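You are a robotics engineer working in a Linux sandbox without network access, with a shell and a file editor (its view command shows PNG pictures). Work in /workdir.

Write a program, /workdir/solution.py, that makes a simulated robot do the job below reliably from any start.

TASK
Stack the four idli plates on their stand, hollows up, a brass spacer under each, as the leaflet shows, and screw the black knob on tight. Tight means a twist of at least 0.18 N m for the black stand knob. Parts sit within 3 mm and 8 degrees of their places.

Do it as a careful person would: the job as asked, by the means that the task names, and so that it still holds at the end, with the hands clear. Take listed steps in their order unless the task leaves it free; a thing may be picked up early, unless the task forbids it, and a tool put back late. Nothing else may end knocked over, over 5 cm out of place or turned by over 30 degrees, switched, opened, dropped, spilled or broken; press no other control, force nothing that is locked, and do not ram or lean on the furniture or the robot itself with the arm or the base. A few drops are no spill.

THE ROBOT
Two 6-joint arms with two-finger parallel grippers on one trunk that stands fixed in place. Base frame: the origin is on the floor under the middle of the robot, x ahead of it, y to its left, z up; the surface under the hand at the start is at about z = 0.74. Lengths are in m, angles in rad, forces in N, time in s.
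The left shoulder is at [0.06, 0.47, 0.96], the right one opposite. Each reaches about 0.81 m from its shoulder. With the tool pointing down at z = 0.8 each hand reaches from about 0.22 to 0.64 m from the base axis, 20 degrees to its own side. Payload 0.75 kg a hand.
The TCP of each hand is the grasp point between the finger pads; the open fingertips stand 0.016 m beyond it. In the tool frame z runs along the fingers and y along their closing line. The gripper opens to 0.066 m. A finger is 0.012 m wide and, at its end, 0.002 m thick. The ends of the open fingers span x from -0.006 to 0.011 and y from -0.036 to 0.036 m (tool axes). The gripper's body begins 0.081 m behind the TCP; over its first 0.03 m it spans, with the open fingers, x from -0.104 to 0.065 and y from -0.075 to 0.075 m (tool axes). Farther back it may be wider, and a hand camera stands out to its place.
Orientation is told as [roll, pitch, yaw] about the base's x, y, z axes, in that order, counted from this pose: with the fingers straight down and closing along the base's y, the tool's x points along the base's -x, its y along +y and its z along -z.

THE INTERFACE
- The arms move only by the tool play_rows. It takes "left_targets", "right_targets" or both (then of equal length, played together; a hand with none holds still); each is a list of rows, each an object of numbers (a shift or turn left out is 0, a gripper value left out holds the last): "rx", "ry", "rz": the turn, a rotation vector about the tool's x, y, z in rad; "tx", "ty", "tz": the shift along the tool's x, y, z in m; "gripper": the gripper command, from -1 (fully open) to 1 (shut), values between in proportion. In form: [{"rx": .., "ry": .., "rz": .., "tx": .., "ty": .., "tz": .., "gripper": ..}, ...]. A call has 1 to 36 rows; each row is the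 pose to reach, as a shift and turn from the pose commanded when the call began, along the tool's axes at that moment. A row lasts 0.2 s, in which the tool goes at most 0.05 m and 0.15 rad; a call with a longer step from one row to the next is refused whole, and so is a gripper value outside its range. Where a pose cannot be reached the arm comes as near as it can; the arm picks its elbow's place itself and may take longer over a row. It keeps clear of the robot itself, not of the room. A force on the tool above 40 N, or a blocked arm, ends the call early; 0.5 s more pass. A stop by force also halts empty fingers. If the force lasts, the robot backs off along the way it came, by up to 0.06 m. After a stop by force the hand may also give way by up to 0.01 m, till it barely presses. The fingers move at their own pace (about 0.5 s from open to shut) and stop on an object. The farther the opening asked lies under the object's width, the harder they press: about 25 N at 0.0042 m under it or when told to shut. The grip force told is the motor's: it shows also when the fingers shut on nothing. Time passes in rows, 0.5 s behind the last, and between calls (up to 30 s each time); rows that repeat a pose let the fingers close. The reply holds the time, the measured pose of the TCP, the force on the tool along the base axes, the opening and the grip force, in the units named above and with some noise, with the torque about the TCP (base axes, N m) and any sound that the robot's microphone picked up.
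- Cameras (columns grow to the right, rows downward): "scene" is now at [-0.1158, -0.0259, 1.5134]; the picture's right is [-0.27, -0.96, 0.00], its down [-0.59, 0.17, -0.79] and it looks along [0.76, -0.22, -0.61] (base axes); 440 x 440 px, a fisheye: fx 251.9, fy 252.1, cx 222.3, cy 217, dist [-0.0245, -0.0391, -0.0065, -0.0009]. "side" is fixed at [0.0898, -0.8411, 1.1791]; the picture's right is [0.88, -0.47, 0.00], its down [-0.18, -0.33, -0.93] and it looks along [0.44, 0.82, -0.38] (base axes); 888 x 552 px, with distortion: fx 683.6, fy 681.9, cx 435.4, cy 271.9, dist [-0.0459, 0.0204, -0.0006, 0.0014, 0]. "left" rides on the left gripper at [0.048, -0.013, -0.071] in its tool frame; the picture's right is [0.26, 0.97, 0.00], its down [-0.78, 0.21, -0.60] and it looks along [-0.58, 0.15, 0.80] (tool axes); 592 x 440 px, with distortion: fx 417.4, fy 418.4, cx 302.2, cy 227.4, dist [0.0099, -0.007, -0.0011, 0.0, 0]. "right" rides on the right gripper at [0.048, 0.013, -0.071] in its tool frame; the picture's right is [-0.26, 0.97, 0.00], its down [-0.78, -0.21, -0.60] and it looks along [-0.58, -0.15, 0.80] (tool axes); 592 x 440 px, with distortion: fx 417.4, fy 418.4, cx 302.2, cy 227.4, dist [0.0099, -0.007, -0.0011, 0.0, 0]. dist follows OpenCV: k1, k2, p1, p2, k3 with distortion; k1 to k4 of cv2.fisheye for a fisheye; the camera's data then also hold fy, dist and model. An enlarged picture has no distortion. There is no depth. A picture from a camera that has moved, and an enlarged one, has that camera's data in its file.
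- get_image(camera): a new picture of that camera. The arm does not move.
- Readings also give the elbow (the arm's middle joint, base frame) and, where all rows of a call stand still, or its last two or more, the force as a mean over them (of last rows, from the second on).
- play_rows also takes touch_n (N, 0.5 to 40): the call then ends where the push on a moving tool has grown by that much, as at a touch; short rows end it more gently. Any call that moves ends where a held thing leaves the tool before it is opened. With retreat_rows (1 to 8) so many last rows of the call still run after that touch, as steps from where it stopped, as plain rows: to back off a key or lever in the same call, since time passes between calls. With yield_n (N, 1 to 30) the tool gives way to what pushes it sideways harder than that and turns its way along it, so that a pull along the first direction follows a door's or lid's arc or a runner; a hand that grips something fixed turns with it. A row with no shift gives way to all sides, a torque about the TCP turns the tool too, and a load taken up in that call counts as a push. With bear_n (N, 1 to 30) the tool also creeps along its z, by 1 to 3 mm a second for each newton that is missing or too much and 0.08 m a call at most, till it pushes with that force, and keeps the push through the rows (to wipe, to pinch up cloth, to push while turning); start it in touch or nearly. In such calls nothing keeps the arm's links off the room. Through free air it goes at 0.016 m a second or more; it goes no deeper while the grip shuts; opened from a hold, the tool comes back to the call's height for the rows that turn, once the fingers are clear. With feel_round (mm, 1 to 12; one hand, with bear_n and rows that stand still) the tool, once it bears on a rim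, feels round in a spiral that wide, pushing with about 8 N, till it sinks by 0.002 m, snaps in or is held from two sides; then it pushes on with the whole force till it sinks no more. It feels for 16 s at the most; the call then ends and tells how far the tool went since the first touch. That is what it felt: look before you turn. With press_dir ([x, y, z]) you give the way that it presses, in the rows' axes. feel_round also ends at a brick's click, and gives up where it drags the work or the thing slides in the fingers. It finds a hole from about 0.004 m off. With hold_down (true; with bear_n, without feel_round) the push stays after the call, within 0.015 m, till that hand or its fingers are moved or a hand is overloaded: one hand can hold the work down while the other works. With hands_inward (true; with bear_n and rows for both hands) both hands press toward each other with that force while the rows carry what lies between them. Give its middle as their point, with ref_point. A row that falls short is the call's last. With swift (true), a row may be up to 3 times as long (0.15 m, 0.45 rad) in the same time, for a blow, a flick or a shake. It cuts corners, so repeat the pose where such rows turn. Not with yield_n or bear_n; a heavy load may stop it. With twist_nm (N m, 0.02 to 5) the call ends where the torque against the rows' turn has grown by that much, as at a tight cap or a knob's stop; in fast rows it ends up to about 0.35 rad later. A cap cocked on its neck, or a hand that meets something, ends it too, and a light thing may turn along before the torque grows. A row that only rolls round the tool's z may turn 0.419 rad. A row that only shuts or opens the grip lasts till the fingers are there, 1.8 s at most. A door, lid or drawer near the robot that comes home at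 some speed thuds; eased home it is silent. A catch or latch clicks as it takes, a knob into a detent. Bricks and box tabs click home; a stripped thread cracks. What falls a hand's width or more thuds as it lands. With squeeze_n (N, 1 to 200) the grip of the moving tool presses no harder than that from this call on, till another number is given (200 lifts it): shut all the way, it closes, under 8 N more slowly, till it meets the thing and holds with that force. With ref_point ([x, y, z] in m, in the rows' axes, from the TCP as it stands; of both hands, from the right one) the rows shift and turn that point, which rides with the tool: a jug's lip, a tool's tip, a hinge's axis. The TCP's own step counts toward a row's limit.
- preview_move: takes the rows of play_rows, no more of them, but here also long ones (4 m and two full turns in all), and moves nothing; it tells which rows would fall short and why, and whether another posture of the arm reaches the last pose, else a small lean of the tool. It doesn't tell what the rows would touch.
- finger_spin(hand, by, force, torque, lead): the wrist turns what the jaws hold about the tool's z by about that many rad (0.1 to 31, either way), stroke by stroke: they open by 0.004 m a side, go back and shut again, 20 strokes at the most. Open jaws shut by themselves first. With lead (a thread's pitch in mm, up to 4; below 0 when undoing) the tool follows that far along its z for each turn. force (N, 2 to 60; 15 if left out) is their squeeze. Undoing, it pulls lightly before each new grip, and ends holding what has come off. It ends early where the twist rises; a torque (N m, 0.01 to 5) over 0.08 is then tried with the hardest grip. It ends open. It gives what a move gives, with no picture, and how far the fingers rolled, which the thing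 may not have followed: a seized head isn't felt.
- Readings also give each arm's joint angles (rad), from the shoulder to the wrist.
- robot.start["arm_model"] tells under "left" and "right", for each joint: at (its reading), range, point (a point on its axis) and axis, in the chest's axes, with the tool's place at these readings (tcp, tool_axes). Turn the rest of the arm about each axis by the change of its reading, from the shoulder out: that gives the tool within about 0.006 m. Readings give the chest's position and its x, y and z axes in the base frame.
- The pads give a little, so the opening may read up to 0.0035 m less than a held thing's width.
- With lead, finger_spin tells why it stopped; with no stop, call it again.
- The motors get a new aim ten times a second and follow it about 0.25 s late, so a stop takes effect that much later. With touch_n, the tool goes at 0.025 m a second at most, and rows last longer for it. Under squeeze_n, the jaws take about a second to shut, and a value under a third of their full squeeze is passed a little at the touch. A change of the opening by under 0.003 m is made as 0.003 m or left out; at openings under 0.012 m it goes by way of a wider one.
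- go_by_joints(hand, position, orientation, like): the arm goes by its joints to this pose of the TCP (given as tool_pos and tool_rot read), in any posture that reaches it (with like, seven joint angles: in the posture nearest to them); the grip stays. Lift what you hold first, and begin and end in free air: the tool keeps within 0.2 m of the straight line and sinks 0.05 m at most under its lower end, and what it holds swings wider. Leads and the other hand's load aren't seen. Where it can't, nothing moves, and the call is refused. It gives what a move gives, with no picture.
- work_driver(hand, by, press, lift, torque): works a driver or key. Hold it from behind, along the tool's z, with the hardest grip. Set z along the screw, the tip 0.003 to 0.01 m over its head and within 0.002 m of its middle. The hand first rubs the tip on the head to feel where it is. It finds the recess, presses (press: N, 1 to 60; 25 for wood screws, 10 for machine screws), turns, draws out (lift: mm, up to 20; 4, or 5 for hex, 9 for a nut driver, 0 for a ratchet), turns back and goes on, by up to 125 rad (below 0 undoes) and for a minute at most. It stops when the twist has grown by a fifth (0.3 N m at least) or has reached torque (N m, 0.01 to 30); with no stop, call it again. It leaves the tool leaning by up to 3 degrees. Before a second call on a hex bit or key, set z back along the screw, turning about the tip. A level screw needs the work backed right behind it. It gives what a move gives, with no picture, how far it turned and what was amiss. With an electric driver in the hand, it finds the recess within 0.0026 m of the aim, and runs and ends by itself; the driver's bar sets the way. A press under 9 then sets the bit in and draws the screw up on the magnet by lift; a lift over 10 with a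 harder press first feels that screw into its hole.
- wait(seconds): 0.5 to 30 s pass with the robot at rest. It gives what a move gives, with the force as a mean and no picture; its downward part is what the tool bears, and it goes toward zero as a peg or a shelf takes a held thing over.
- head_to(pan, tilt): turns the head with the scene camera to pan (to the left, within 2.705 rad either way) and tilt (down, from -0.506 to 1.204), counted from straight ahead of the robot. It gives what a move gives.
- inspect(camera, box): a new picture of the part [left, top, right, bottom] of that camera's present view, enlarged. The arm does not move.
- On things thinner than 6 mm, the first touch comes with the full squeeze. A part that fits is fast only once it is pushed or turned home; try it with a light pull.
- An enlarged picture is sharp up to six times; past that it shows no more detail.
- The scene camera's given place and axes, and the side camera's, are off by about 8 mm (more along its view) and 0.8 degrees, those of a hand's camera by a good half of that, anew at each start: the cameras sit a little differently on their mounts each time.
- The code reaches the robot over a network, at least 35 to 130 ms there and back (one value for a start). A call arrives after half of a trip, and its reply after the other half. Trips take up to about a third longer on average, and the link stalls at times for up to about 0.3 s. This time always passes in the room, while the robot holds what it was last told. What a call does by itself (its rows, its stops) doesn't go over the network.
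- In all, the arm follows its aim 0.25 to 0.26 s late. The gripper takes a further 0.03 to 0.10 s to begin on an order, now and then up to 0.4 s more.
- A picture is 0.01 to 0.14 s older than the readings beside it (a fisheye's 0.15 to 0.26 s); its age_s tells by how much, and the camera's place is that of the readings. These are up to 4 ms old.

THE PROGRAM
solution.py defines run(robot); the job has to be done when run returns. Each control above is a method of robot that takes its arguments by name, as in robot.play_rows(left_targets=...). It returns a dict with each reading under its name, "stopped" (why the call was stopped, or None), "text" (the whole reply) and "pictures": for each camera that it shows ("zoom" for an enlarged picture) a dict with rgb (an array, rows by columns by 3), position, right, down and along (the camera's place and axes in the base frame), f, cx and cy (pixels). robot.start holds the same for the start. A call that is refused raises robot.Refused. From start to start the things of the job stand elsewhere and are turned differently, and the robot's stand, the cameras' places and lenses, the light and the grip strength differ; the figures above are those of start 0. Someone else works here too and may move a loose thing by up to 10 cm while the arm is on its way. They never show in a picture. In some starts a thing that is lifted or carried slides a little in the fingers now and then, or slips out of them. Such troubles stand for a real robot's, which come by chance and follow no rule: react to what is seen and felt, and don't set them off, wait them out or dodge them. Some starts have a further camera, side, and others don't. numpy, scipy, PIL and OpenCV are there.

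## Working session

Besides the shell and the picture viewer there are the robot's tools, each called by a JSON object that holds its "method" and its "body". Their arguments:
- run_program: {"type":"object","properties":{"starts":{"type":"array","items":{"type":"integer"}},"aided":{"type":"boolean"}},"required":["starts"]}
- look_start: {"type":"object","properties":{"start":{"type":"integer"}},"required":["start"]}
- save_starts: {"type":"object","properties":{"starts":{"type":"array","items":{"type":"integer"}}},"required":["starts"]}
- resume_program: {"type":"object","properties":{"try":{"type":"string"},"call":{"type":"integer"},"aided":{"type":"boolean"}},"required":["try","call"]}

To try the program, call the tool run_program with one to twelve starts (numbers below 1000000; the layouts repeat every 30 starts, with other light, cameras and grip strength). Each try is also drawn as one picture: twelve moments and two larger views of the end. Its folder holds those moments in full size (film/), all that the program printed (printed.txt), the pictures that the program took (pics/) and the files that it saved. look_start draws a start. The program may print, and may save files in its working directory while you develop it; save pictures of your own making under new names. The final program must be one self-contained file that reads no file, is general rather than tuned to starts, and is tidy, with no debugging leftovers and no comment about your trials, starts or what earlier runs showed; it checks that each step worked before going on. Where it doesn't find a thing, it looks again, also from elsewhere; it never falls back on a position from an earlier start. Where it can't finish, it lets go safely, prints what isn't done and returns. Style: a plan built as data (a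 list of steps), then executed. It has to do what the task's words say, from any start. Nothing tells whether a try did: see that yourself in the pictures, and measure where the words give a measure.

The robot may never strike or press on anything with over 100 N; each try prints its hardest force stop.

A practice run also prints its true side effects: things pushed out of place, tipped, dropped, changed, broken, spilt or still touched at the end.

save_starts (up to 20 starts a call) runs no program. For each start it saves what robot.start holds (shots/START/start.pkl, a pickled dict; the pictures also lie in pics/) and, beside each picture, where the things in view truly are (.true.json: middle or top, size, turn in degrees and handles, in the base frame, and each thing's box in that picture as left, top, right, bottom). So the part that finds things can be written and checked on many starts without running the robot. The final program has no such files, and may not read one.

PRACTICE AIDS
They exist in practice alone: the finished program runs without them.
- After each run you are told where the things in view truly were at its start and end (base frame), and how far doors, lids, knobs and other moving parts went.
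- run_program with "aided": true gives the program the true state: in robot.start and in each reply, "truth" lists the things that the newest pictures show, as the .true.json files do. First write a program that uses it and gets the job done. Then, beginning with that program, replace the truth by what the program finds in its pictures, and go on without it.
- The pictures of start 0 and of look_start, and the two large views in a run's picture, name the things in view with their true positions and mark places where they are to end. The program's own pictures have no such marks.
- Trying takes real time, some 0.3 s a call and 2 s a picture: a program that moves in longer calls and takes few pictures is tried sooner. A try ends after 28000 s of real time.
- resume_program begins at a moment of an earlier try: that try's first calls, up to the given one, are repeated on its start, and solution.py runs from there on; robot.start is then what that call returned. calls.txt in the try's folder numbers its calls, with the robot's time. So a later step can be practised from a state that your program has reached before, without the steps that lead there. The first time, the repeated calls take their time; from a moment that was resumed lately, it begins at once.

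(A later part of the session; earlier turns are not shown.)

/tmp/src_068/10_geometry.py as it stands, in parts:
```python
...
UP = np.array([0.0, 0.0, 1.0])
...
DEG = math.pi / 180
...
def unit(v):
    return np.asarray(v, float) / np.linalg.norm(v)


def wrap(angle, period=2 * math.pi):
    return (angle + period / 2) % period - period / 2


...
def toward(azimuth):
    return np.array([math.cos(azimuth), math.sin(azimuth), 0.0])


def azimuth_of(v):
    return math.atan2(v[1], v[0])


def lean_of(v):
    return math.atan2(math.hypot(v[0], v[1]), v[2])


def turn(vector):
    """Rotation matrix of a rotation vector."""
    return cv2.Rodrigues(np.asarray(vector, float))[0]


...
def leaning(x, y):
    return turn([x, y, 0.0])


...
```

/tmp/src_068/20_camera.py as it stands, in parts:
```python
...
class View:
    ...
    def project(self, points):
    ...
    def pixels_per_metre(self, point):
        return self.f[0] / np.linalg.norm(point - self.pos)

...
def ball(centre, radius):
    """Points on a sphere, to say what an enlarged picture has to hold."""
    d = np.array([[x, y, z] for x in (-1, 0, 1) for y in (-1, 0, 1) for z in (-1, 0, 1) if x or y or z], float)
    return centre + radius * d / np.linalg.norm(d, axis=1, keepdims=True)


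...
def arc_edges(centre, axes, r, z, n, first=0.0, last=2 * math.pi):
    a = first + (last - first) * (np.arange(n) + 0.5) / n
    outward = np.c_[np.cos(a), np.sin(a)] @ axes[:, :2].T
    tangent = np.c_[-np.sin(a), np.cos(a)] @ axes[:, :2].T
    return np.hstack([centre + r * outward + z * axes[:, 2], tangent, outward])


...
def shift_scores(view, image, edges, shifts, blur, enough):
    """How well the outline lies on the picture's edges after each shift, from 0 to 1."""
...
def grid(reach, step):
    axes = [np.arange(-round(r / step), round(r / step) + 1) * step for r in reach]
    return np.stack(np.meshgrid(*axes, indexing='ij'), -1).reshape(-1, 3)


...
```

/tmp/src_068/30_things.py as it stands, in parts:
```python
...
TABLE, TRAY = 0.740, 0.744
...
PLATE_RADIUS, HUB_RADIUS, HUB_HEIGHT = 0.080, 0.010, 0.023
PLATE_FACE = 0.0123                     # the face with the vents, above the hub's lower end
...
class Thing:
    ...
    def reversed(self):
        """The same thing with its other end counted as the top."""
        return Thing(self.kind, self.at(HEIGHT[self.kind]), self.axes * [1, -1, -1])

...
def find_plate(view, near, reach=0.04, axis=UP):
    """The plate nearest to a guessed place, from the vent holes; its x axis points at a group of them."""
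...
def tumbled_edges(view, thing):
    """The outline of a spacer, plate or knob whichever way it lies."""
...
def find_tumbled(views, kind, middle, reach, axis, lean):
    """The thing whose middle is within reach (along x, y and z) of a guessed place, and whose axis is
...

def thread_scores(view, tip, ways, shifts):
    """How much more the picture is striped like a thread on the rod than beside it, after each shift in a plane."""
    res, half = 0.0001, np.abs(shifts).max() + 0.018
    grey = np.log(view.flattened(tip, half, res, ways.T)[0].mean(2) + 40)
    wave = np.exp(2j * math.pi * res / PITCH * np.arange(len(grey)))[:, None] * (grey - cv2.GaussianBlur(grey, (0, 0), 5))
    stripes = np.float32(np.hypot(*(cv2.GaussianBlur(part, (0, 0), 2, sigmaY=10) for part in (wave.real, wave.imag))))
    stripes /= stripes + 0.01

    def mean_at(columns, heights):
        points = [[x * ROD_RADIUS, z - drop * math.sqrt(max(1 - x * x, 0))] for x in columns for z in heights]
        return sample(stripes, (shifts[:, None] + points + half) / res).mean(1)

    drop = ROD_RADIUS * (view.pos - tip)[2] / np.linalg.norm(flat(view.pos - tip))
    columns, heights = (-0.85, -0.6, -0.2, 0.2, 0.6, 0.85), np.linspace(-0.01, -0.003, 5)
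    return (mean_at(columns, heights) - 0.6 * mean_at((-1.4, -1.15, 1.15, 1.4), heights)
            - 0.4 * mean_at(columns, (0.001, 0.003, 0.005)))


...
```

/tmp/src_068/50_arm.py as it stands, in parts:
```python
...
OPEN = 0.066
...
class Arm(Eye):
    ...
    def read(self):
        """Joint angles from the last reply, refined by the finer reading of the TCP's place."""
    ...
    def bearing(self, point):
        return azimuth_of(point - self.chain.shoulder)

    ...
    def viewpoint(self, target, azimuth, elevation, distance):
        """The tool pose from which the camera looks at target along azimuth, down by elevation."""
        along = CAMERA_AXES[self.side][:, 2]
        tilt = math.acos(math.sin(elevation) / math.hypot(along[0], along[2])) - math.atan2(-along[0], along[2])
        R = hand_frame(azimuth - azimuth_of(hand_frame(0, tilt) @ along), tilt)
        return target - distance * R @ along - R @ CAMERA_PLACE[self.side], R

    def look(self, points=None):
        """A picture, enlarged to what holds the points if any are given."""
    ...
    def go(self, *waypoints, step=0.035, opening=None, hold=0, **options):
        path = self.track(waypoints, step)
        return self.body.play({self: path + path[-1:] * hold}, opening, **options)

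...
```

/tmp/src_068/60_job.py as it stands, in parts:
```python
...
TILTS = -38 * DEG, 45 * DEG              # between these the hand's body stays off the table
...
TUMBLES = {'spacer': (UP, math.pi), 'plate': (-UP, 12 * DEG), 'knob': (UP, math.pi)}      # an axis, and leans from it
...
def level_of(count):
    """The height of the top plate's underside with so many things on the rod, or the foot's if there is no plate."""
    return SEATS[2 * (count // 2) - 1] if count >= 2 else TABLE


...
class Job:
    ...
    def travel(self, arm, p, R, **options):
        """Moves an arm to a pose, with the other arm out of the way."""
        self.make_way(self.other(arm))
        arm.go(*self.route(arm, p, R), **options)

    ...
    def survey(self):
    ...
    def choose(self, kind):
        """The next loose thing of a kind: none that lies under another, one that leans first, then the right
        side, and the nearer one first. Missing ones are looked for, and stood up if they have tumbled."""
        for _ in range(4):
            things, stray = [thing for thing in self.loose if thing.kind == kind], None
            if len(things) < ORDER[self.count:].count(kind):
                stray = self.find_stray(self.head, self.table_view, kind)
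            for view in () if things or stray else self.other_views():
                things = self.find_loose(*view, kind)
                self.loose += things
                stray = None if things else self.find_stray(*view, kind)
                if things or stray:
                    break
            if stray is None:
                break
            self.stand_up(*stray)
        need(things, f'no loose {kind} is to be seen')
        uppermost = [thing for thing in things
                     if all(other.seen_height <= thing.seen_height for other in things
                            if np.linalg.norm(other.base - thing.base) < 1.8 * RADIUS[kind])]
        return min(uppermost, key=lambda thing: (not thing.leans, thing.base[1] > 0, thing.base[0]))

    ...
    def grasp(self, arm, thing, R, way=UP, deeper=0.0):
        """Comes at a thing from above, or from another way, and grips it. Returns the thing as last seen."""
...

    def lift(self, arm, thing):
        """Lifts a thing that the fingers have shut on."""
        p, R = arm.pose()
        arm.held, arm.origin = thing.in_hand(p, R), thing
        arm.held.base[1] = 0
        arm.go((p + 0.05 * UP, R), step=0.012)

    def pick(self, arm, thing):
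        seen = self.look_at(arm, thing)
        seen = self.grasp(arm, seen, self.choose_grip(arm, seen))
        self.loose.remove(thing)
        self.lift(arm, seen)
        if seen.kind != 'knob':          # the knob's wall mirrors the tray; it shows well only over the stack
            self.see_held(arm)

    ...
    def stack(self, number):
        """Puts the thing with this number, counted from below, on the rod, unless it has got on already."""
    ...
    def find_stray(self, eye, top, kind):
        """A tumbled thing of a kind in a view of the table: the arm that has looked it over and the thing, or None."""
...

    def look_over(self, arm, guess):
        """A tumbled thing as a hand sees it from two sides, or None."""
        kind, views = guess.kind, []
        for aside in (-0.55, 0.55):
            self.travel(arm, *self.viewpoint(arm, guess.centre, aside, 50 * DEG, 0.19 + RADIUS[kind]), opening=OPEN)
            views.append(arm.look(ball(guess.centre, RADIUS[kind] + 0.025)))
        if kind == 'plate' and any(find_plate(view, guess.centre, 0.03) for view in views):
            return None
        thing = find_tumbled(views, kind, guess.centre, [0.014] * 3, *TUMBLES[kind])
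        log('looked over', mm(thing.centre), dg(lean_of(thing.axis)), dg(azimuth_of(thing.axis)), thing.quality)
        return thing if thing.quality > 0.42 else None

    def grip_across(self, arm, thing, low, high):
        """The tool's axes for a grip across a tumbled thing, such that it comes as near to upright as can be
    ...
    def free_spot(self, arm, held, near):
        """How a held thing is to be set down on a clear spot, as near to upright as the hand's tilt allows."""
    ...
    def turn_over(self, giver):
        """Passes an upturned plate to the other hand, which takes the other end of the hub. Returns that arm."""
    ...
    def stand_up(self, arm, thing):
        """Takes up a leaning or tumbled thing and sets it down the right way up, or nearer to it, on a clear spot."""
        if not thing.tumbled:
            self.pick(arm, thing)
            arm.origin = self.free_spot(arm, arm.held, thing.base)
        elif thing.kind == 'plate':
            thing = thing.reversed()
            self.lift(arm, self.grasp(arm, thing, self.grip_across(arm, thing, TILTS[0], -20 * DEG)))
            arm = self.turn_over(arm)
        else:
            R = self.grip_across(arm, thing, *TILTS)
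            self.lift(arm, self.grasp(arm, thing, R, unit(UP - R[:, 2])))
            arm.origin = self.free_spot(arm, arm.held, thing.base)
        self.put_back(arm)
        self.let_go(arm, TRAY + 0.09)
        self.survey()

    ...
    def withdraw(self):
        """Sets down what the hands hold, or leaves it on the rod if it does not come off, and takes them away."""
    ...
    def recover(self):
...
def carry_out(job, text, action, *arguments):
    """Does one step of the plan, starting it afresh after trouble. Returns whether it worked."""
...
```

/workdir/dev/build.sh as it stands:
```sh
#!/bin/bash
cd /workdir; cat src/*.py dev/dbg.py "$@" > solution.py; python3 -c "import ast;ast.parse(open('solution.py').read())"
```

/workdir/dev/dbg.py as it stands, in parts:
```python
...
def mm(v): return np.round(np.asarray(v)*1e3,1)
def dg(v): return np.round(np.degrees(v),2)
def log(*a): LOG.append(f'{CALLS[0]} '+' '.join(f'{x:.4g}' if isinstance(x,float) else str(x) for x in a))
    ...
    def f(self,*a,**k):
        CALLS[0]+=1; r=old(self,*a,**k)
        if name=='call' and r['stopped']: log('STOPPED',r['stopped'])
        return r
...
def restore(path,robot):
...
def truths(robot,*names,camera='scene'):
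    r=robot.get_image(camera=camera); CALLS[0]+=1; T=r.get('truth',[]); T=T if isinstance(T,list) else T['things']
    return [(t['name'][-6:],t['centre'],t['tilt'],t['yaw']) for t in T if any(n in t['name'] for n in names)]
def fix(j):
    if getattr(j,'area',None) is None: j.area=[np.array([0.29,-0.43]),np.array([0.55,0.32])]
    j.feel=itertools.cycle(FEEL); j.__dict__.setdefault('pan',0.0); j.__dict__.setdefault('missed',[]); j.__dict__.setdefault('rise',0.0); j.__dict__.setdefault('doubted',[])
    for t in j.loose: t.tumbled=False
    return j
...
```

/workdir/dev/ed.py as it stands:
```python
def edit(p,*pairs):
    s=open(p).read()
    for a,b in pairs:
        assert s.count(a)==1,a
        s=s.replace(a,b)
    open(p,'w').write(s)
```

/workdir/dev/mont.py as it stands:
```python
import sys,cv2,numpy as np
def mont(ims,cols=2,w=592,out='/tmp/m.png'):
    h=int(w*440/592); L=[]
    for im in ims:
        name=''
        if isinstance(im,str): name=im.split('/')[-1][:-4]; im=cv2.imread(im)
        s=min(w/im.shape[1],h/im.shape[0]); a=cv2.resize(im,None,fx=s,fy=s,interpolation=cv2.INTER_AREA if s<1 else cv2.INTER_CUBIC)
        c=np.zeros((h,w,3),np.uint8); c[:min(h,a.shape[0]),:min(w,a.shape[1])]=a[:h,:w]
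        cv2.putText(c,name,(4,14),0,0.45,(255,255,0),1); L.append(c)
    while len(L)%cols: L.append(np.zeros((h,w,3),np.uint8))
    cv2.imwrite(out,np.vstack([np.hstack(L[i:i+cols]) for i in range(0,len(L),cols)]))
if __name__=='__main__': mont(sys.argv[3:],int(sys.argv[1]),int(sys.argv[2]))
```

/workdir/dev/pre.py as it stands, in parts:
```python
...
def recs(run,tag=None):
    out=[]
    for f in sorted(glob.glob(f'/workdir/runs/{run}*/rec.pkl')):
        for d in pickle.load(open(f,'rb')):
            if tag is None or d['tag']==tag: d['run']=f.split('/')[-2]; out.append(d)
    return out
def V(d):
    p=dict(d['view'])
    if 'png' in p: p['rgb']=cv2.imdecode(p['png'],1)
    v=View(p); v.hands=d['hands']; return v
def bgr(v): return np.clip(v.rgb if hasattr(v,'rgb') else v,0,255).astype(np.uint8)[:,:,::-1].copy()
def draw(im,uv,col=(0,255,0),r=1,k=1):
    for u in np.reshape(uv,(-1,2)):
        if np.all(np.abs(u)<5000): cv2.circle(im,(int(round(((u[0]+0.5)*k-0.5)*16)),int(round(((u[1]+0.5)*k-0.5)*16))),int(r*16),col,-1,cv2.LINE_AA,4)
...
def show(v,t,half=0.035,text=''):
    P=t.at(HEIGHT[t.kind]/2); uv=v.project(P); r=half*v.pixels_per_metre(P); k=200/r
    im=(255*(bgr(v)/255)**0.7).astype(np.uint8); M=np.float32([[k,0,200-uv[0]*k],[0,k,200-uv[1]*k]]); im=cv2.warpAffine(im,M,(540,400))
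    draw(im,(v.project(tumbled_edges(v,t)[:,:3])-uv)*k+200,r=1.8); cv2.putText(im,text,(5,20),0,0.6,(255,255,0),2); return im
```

```bash
cd /workdir; cat dev/ed.py; python3 - <<'E'
import sys; sys.path.insert(0,'dev')
from ed import edit
edit('src/30_things.py',
("def thread_scores(view, tip, ways, shifts):",
'''def find_propped(view, rim):
    """The likeliest place for a plate that stands on its edge and leans on the stack, whose top rim has
    this middle. It is taken to lie with its hollows toward the stack."""
    found = []
    for azimuth, lean in itertools.product(np.arange(0, 360, 6) * DEG, np.arange(20, 86, 5) * DEG):
        axes, slope = turn(UP * azimuth) @ leaning(0, lean), (rim[2] - TABLE) / math.sin(lean)
        if slope < 2 * PLATE_RADIUS:
            middle = rim + PLATE_RADIUS * toward(azimuth) + axes @ [slope - PLATE_RADIUS, 0, 0.003]
            shifts = grid([0.003, 0.045, 0.006], 0.003) @ axes.T
            scores = shift_scores(view, view.tones, arc_edges(middle, axes, PLATE_RADIUS, 0, 40), shifts,
                                  max(1.0, 0.0015 * view.pixels_per_metre(middle)), 0.12)
            found.append((scores.max(), middle + shifts[scores.argmax()], -axes[:, 2]))
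    _, middle, axis = max(found, key=lambda f: f[0])
    return find_tumbled([view], 'plate', middle, [0.006] * 3, axis, 6 * DEG)


def thread_scores(view, tip, ways, shifts):'''))
E
cat > /tmp/t1.py <<'E'
exec(open('/workdir/dev/pre.py').read())
R=[d for d in recs('068_start126') if 484<=d['call']<=504]
for d in R: print(d['call'],d['tag'],d['side'],d['zoom'],V(d).pixels_per_metre(np.array([0.43,-0.06,0.8])).round(), V(d).project(np.array([0.43,-0.06,0.8])).round())
E
python3 /tmp/t1.py
```

```text
def edit(p,*pairs):
    s=open(p).read()
    for a,b in pairs:
        assert s.count(a)==1,a
        s=s.replace(a,b)
    open(p,'w').write(s)
485 aim head False 282.0 [245. 219.]
486 table head False 282.0 [245. 219.]
487 table head True 743.0 [-52. 192.]
488 table head True 848.0 [270. 194.]
489 table head True 777.0 [591. 191.]
490 find head True 1654.0 [222. 278.]
491 find head True 1636.0 [268. 162.]
492 find head True 1627.0 [480. 171.]
493 find head True 1039.0 [903.   4.]
494 find head True 1525.0 [-46. 174.]
495 find head True 1440.0 [-138.  175.]
496 find head True 1651.0 [210. 271.]
497 find head True 1630.0 [228. 159.]
498 find head True 1633.0 [219. 253.]
499 find head True 1451.0 [-86. 411.]
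500 find head True 1621.0 [510. 147.]
501 find head True 1071.0 [894.  19.]
502 find head True 1382.0 [847. 159.]
503 find head True 1388.0 [-138.  367.]
```

```bash
cd /workdir; cat > /tmp/t1.py <<'E'
exec(open('/workdir/dev/pre.py').read())
R=[d for d in recs('068_start126') if d['call']==488]
v=V(R[0]); rim=np.array([0.4293,-0.0589,level_of(7)+PLATE_FACE+0.002])
t0=time.time(); t=find_propped(v,rim); print(time.time()-t0,mm(t.centre),dg(lean_of(t.axis)),dg(azimuth_of(t.axis)),t.quality)
cv2.imwrite('/tmp/m.png',show(v,t,0.15))
E
python3 /tmp/t1.py
```

```text
2.7443013191223145 [432.5  35.5 804.8] 105.53 -106.12 0.6268441
```

View /tmp/m.png

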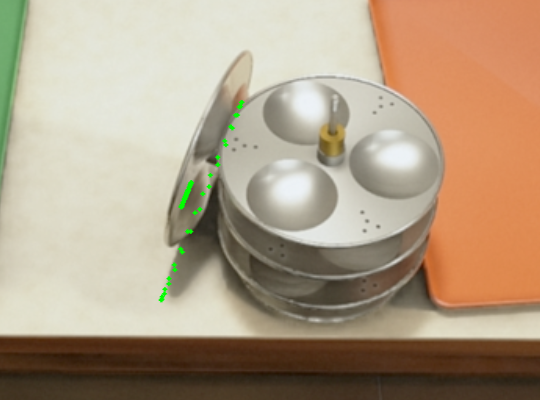

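```bash
cd /workdir; python3 - <<'E'
import sys; sys.path.insert(0,'dev')
from ed import edit
edit('src/30_things.py',
('''        if slope < 2 * PLATE_RADIUS:
            middle = rim + PLATE_RADIUS * toward(azimuth) + axes @ [slope - PLATE_RADIUS, 0, 0.003]
''','''        middle = rim + PLATE_RADIUS * toward(azimuth) + axes @ [slope - PLATE_RADIUS, 0, 0.003]
        if slope < 2 * PLATE_RADIUS and unit(view.pos - middle) @ axes[:, 2] > 0.4:
'''))
E
cat > /tmp/t1.py <<'E'
exec(open('/workdir/dev/pre.py').read())
R=[d for d in recs('068_start126') if d['call']==488 or d['tag']=='table' and d['side']!='head' and 530<d['call']<616]
ims=[]
for d in R:
    v=V(d); rim=np.array([0.4293,-0.0589,level_of(7)+PLATE_FACE+0.002])
    t0=time.time(); t=find_propped(v,rim); print(d['side'],round(time.time()-t0,1),mm(t.centre),dg(lean_of(t.axis)),dg(azimuth_of(t.axis)),t.quality)
    im=bgr(v); draw(im,v.project(tumbled_edges(v,t)[:,:3]),r=2); ims.append(cv2.resize(im,(400,300)))
ims+=[ims[0]*0]*(8-len(ims))
cv2.imwrite('/tmp/m.png',np.vstack([np.hstack(ims[:4]),np.hstack(ims[4:])]))
E
python3 /tmp/t1.py
```

```text
head 1.3 [368.3  -3.5 813.7] 84.73 -38.47 0.37659705
left 1.7 [473.7  27.1 815.6] 99.69 -112.41 0.454916
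left 1.7 [506.4  25.  807.9] 101.94 -130.59 0.09181692
left 1.7 [534.6  -8.9 815. ] 97.18 -145.43 0.38802916
right 2.0 [ 435.6 -192.3  800.2] 133.5 73.86 0.12670727
right 2.2 [ 394.  -144.   823.9] 92.51 97.16 0.12207936
right 2.0 [ 440.6 -150.7  821.8] 102.63 135.46 0.17545143
```

View /tmp/m.png

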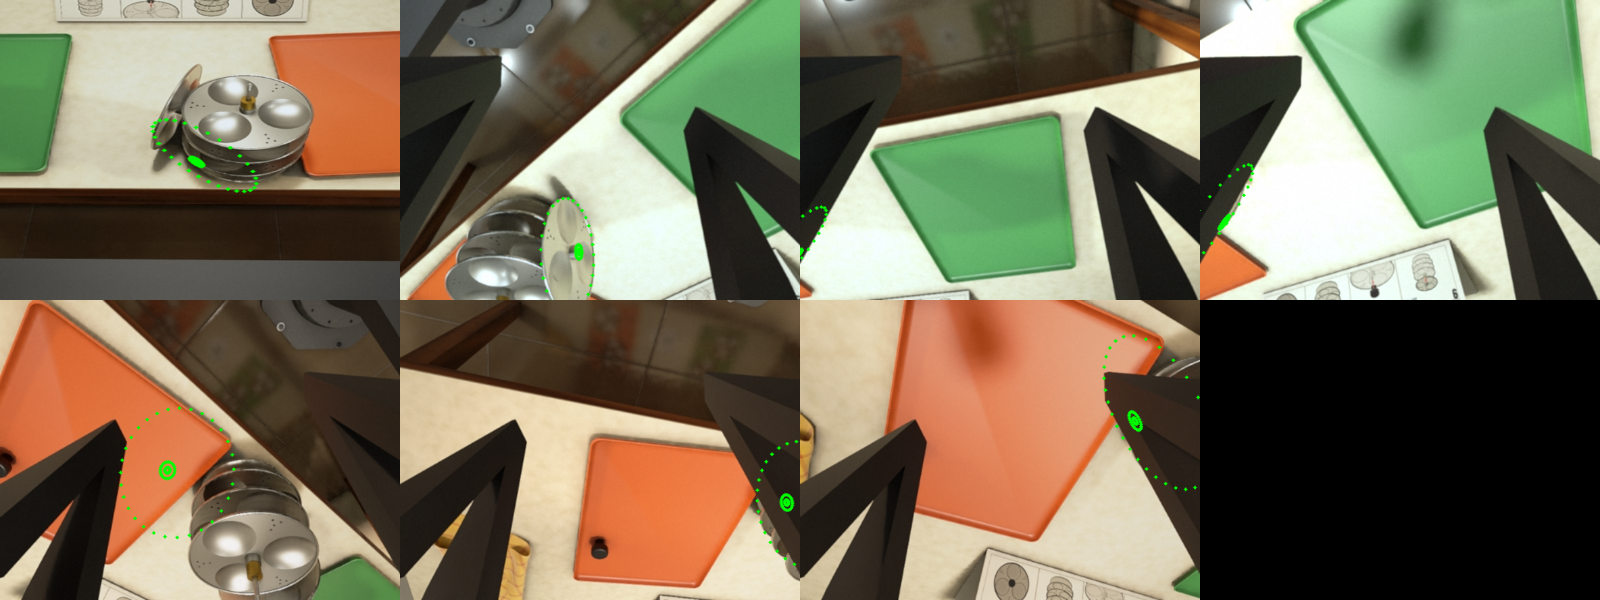

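```bash
cd /workdir; cat > dev/s11.py <<'E'
import glob
@guarded
def run(robot):
    j=fix(restore(glob.glob('/workdir/runs/068_start126/state_*_14.pkl')[0],robot)); j.unsure=True
    for a in j.arms: a.lag*=0
    j.withdraw(); j.survey(); log('T',truths(robot,'plate'))
    rim=np.r_[j.stand[:2],level_of(j.count)+PLATE_FACE+0.002]
    for arm,aside in itertools.product(j.arms,(0,-0.6,0.6)):
        try: j.travel(arm,*j.viewpoint(arm,j.stand+0.06*UP,aside,38*DEG,0.4),opening=OPEN)
        except Trouble as t: log(t); continue
        g=find_propped(arm.look(),rim); log(arm.side,aside,mm(g.centre),dg(lean_of(g.axis)),dg(azimuth_of(g.axis)),g.quality)
        if g.quality>0.4:
            arm.look(ball(g.centre,0.09)); arm.look(ball(g.centre,0.025))
E
dev/build.sh dev/s11.py
```

```text
(no output)
```

{"method": "resume_program", "body": {"try": "068_start126", "call": 480, "aided": true}}

```text
start 126: the program ran to its end; ended at 517 s after 41 calls; force stops 0; side effects: none; picture: runs/069_start126/film.png
truly, at the start (base frame, m): idli stand foot middle [0.519, 0.027, 0.83], turned 1.0 degrees; brass spacer middle [0.43, 0.244, 0.751], turned -89.0 degrees; idli plate middle [0.467, 0.382, 0.755], turned -89.0 degrees; brass spacer middle [0.445, -0.175, 0.751], turned -14.0 degrees; idli plate middle [0.476, -0.313, 0.755], turned -60.0 degrees; brass spacer middle [0.49, 0.245, 0.751], turned -89.0 degrees; idli plate middle [0.642, 0.313, 0.755], turned -39.0 degrees; brass spacer middle [0.494, -0.166, 0.751], turned 77.0 degrees; idli plate middle [0.644, -0.227, 0.755], turned -10.0 degrees; black stand knob middle [0.621, -0.357, 0.758], turned -85.0 degrees; orange drying tray middle [0.559, -0.264, 0.746], turned -85.0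 degrees; green drying tray middle [0.553, 0.341, 0.746], turned -89.0 degrees
truly, at the end (base frame, m): idli stand foot middle [0.427, -0.058, 0.83], turned 2.0 degrees; brass spacer middle [0.427, -0.059, 0.839], turned -167.0 degrees; idli plate middle [0.426, -0.059, 0.858], turned 171.0 degrees; brass spacer middle [0.427, -0.058, 0.763], turned 25.0 degrees; idli plate middle [0.427, -0.058, 0.782], turned -64.0 degrees; brass spacer middle [0.426, -0.059, 0.877], turned -88.0 degrees; idli plate middle [0.468, 0.029, 0.817], turned -50.0 degrees; brass spacer middle [0.427, -0.059, 0.801], turned 71.0 degrees; idli plate middle [0.426, -0.059, 0.82], turned -4.0 degrees; black stand knob middle [0.621, -0.358, 0.758], turned -85.0 degrees; orange drying tray middle [0.559, -0.264, 0.746], turned -85.0 degrees; green drying tray middle [0.553, 0.343, 0.746], turned -89.0 degrees
```

```bash
cd /workdir; cut -c1-260 runs/069_start126/log.txt; cat > /tmp/t1.py <<'E'
exec(open('/workdir/dev/pre.py').read())
R=[d for d in recs('069_start126') if d['tag']=='run']
ims=[cv2.resize(bgr(V(d)),(400,300)) for d in R]
ims+=[ims[0]*0]*(-len(ims)%4)
cv2.imwrite('/tmp/m.png',np.vstack([np.hstack(ims[i:i+4]) for i in range(0,len(ims),4)]))
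E
python3 /tmp/t1.py
```

```text
427 survey [429.3 -58.9 740. ] [('knob', array([ 624.5, -359.4]), 1.0)]
428 T [(' plate', [0.426, -0.059, 0.858], 0, 171.0), (' plate', [0.427, -0.058, 0.782], 0, -64.0), (' plate', [0.468, 0.029, 0.817], 82, -50.0), (' plate', [0.426, -0.059, 0.82], 0, -4.0)]
430 left 0 [394.1  12.7 827.7] 92.25 -48.65 0.2818793
432 left -0.6 [472.7  25.9 815.6] 100.2 -112.5 0.5311045
436 left 0.6 [361.8 -22.  816.2] 96.18 -5.07 0.22940527
439 right 0 [ 484.7 -146.4  814.2] 91 106.5 0.5046684
443 right -0.6 [350.4 -64.7 830.4] 84.84 -1.17 0.2798307
445 right 0.6 [ 438.3 -141.   827.7] 90.73 109.4 0.21797876
```

View /tmp/m.png

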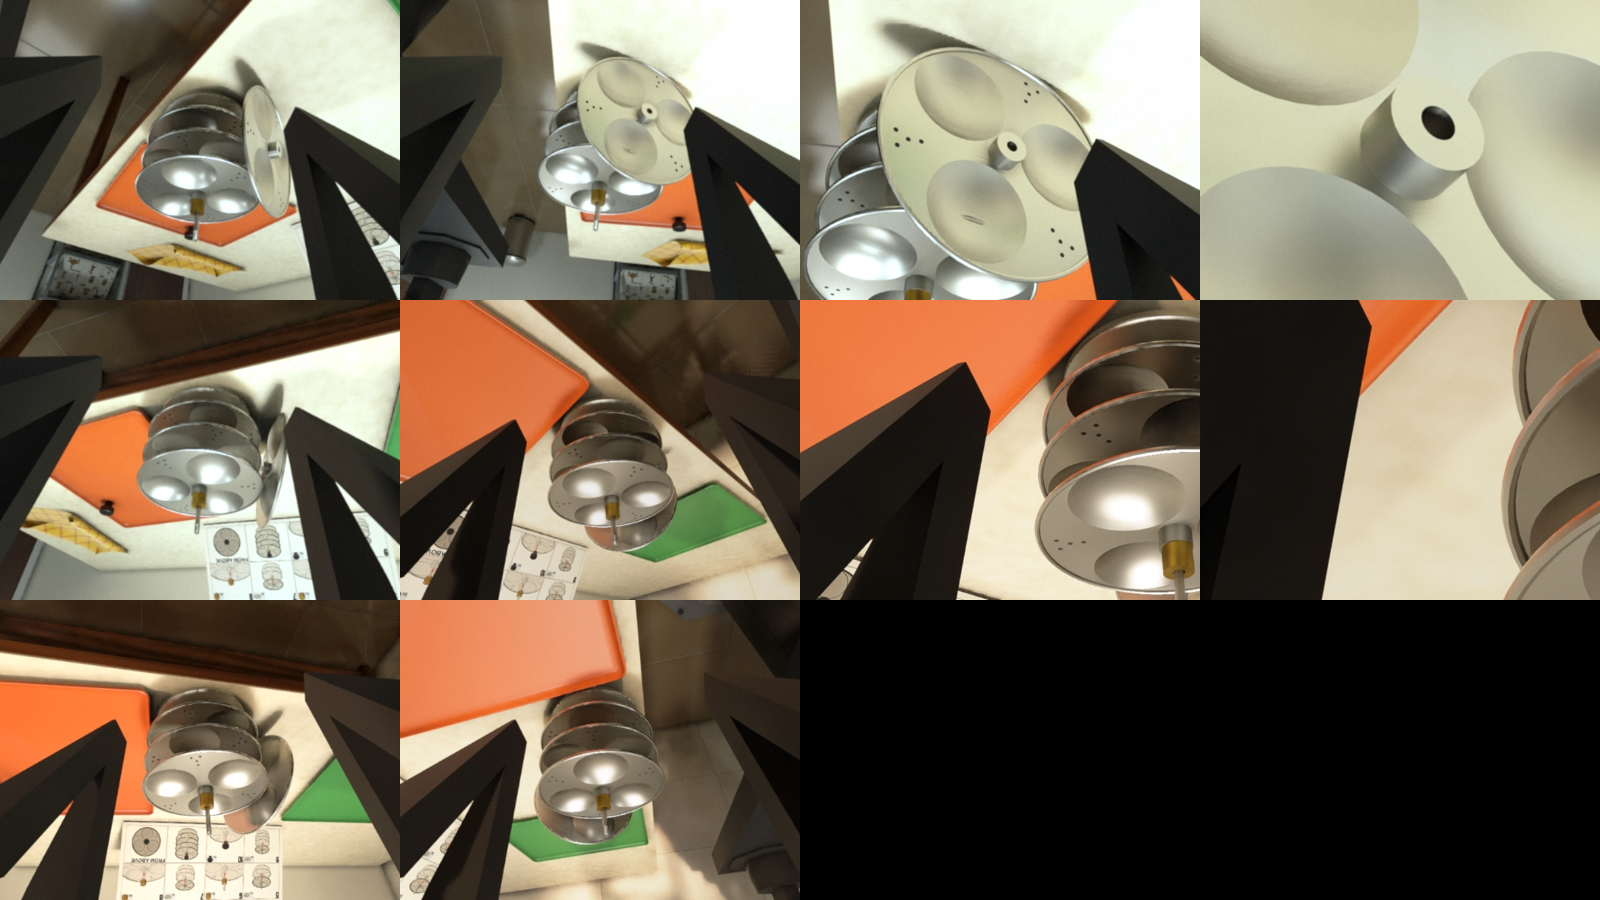

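```bash
cd /workdir; python3 - <<'E'
import sys; sys.path.insert(0,'dev')
from ed import edit
edit('src/60_job.py',
('''                stray = self.find_stray(self.head, self.table_view, kind)
''','''                stray = self.find_stray(self.head, self.table_view, kind)
                if stray is None and kind == 'plate' and self.count > 1:
                    stray = self.find_propped_plate()
'''),
('''    def lift(self, arm, thing):
''','''    def lift(self, arm, thing, way=UP):
'''),
('''        arm.go((p + 0.05 * UP, R), step=0.012)
''','''        arm.go((p + 0.05 * way, R), step=0.012)
'''),
('''    def look_over(self, arm, guess):
        """A tumbled thing as a hand sees it from two sides, or None."""
        kind, views = guess.kind, []
        for aside in (-0.55, 0.55):
''','''    def find_propped_plate(self):
        """A plate that leans steeply on the stack: the arm that has looked it over and the plate, or None."""
        for arm, aside in itertools.product(self.arms, (-0.6, 0.6)):
            self.travel(arm, *self.viewpoint(arm, self.stand + 0.06 * UP, aside, 38 * DEG, 0.4), opening=OPEN)
            guess = find_propped(arm.look(), np.r_[self.stand[:2], level_of(self.count) + PLATE_FACE])
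            log('propped', arm.side, aside, mm(guess.centre), dg(lean_of(guess.axis)), dg(azimuth_of(guess.axis)), guess.quality)
            front = np.clip(wrap(azimuth_of(guess.axis) - arm.bearing(guess.centre)), -0.7, 0.7)
            plate = self.look_over(arm, guess, (front - 0.3, front + 0.3)) if guess.quality > 0.35 else None
            if plate is not None:
                return arm, plate
        return None

    def look_over(self, arm, guess, sides=(-0.55, 0.55)):
        """A tumbled or leaning thing as a hand sees it from two sides, or None. A plate's vents show only on top."""
        kind, views = guess.kind, []
        for aside in sides:
'''),
('''        if kind == 'plate' and any(find_plate(view, guess.centre, 0.03) for view in views):
            return None
        thing = find_tumbled(views, kind, guess.centre, [0.014] * 3, *TUMBLES[kind])
''','''        for view, axis in itertools.product(views * (kind == 'plate'), (-guess.axis, UP)):
            plate = find_plate(view, guess.centre, 0.03, axis)
            if plate is not None:
                log('vents', mm(plate.centre), dg(lean_of(plate.axis)), dg(azimuth_of(plate.axis)), plate.quality)
                return plate if plate.leans else None
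        thing = find_tumbled(views, kind, guess.centre, [0.014] * 3, guess.axis, TUMBLES[kind][1])
'''),
('''        if not thing.tumbled:
            self.pick(arm, thing)
            arm.origin = self.free_spot(arm, arm.held, thing.base)
        elif thing.kind == 'plate':
            thing = thing.reversed()
            self.lift(arm, self.grasp(arm, thing, self.grip_across(arm, thing, TILTS[0], -20 * DEG)))
            arm = self.turn_over(arm)
        else:
            R = self.grip_across(arm, thing, *TILTS)
            self.lift(arm, self.grasp(arm, thing, R, unit(UP - R[:, 2])))
            arm.origin = self.free_spot(arm, arm.held, thing.base)
''','''        upturned = thing.kind == 'plate' and thing.tumbled
        if thing in self.loose:
            self.pick(arm, thing)
        elif thing.kind == 'plate':
            thing = thing.reversed() if upturned else thing
            R = self.grip_across(arm, thing, TILTS[0], -20 * DEG if upturned else TILTS[1])
            self.lift(arm, self.grasp(arm, thing, R, thing.axis), unit(UP + thing.axis))
        else:
            R = self.grip_across(arm, thing, *TILTS)
            self.lift(arm, self.grasp(arm, thing, R, unit(UP - R[:, 2])))
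        if upturned:
            arm = self.turn_over(arm)
        else:
            arm.origin = self.free_spot(arm, arm.held, thing.base)
'''))
E
cat > dev/s11.py <<'E'
import glob
@guarded
def run(robot):
    j=fix(restore(glob.glob('/workdir/runs/068_start126/state_*_14.pkl')[0],robot)); j.unsure=True
    for a in j.arms: a.lag*=0
    j.recover(); log('T',truths(robot,'plate'))
    carry_out(j,'put plate 4',Job.stack,8); log('T',truths(robot,'plate'))
E
dev/build.sh dev/s11.py
```

```text
(no output)
```

{"method": "resume_program", "body": {"try": "068_start126", "call": 480, "aided": true}}

```text
start 126: the program ran to its end; ended at 1041 s after 831 calls; force stops 0; side effects: id plate on the floor; picture: runs/070_start126/film.png
truly, at the start (base frame, m): idli stand foot middle [0.519, 0.027, 0.83], turned 1.0 degrees; brass spacer middle [0.43, 0.244, 0.751], turned -89.0 degrees; idli plate middle [0.467, 0.382, 0.755], turned -89.0 degrees; brass spacer middle [0.445, -0.175, 0.751], turned -14.0 degrees; idli plate middle [0.476, -0.313, 0.755], turned -60.0 degrees; brass spacer middle [0.49, 0.245, 0.751], turned -89.0 degrees; idli plate middle [0.642, 0.313, 0.755], turned -39.0 degrees; brass spacer middle [0.494, -0.166, 0.751], turned 77.0 degrees; idli plate middle [0.644, -0.227, 0.755], turned -10.0 degrees; black stand knob middle [0.621, -0.357, 0.758], turned -85.0 degrees; orange drying tray middle [0.559, -0.264, 0.746], turned -85.0 degrees; green drying tray middle [0.553, 0.341, 0.746], turned -89.0 degrees
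truly, at the end (base frame, m): idli stand foot middle [0.427, -0.058, 0.83], turned 2.0 degrees; idli plate middle [0.428, -0.058, 0.858], turned 178.0 degrees; idli plate middle [0.427, -0.058, 0.782], turned -64.0 degrees; brass spacer middle [0.427, -0.058, 0.877], turned -77.0 degrees; idli plate middle [0.32, -0.1, 0.011], turned -15.0 degrees; idli plate middle [0.426, -0.059, 0.82], turned -4.0 degrees; black stand knob middle [0.621, -0.358, 0.758], turned -85.0 degrees; orange drying tray middle [0.559, -0.264, 0.746], turned -85.0 degrees; green drying tray middle [0.553, 0.343, 0.746], turned -89.0 degrees
Trouble in the step "put plate 4": no loose plate is to be seen
Trouble in the step "put plate 4": no loose plate is to be seen
Trouble in the step "put plate 4": no loose plate is to be seen
Trouble in the step "put plate 4": no loose plate is to be seen
Trouble in the step "put plate 4": no loose plate is to be seen
Trouble in the step "put plate 4": no loose plate is to be seen
Trouble in the step "put plate 4": no loose plate is to be seen
```

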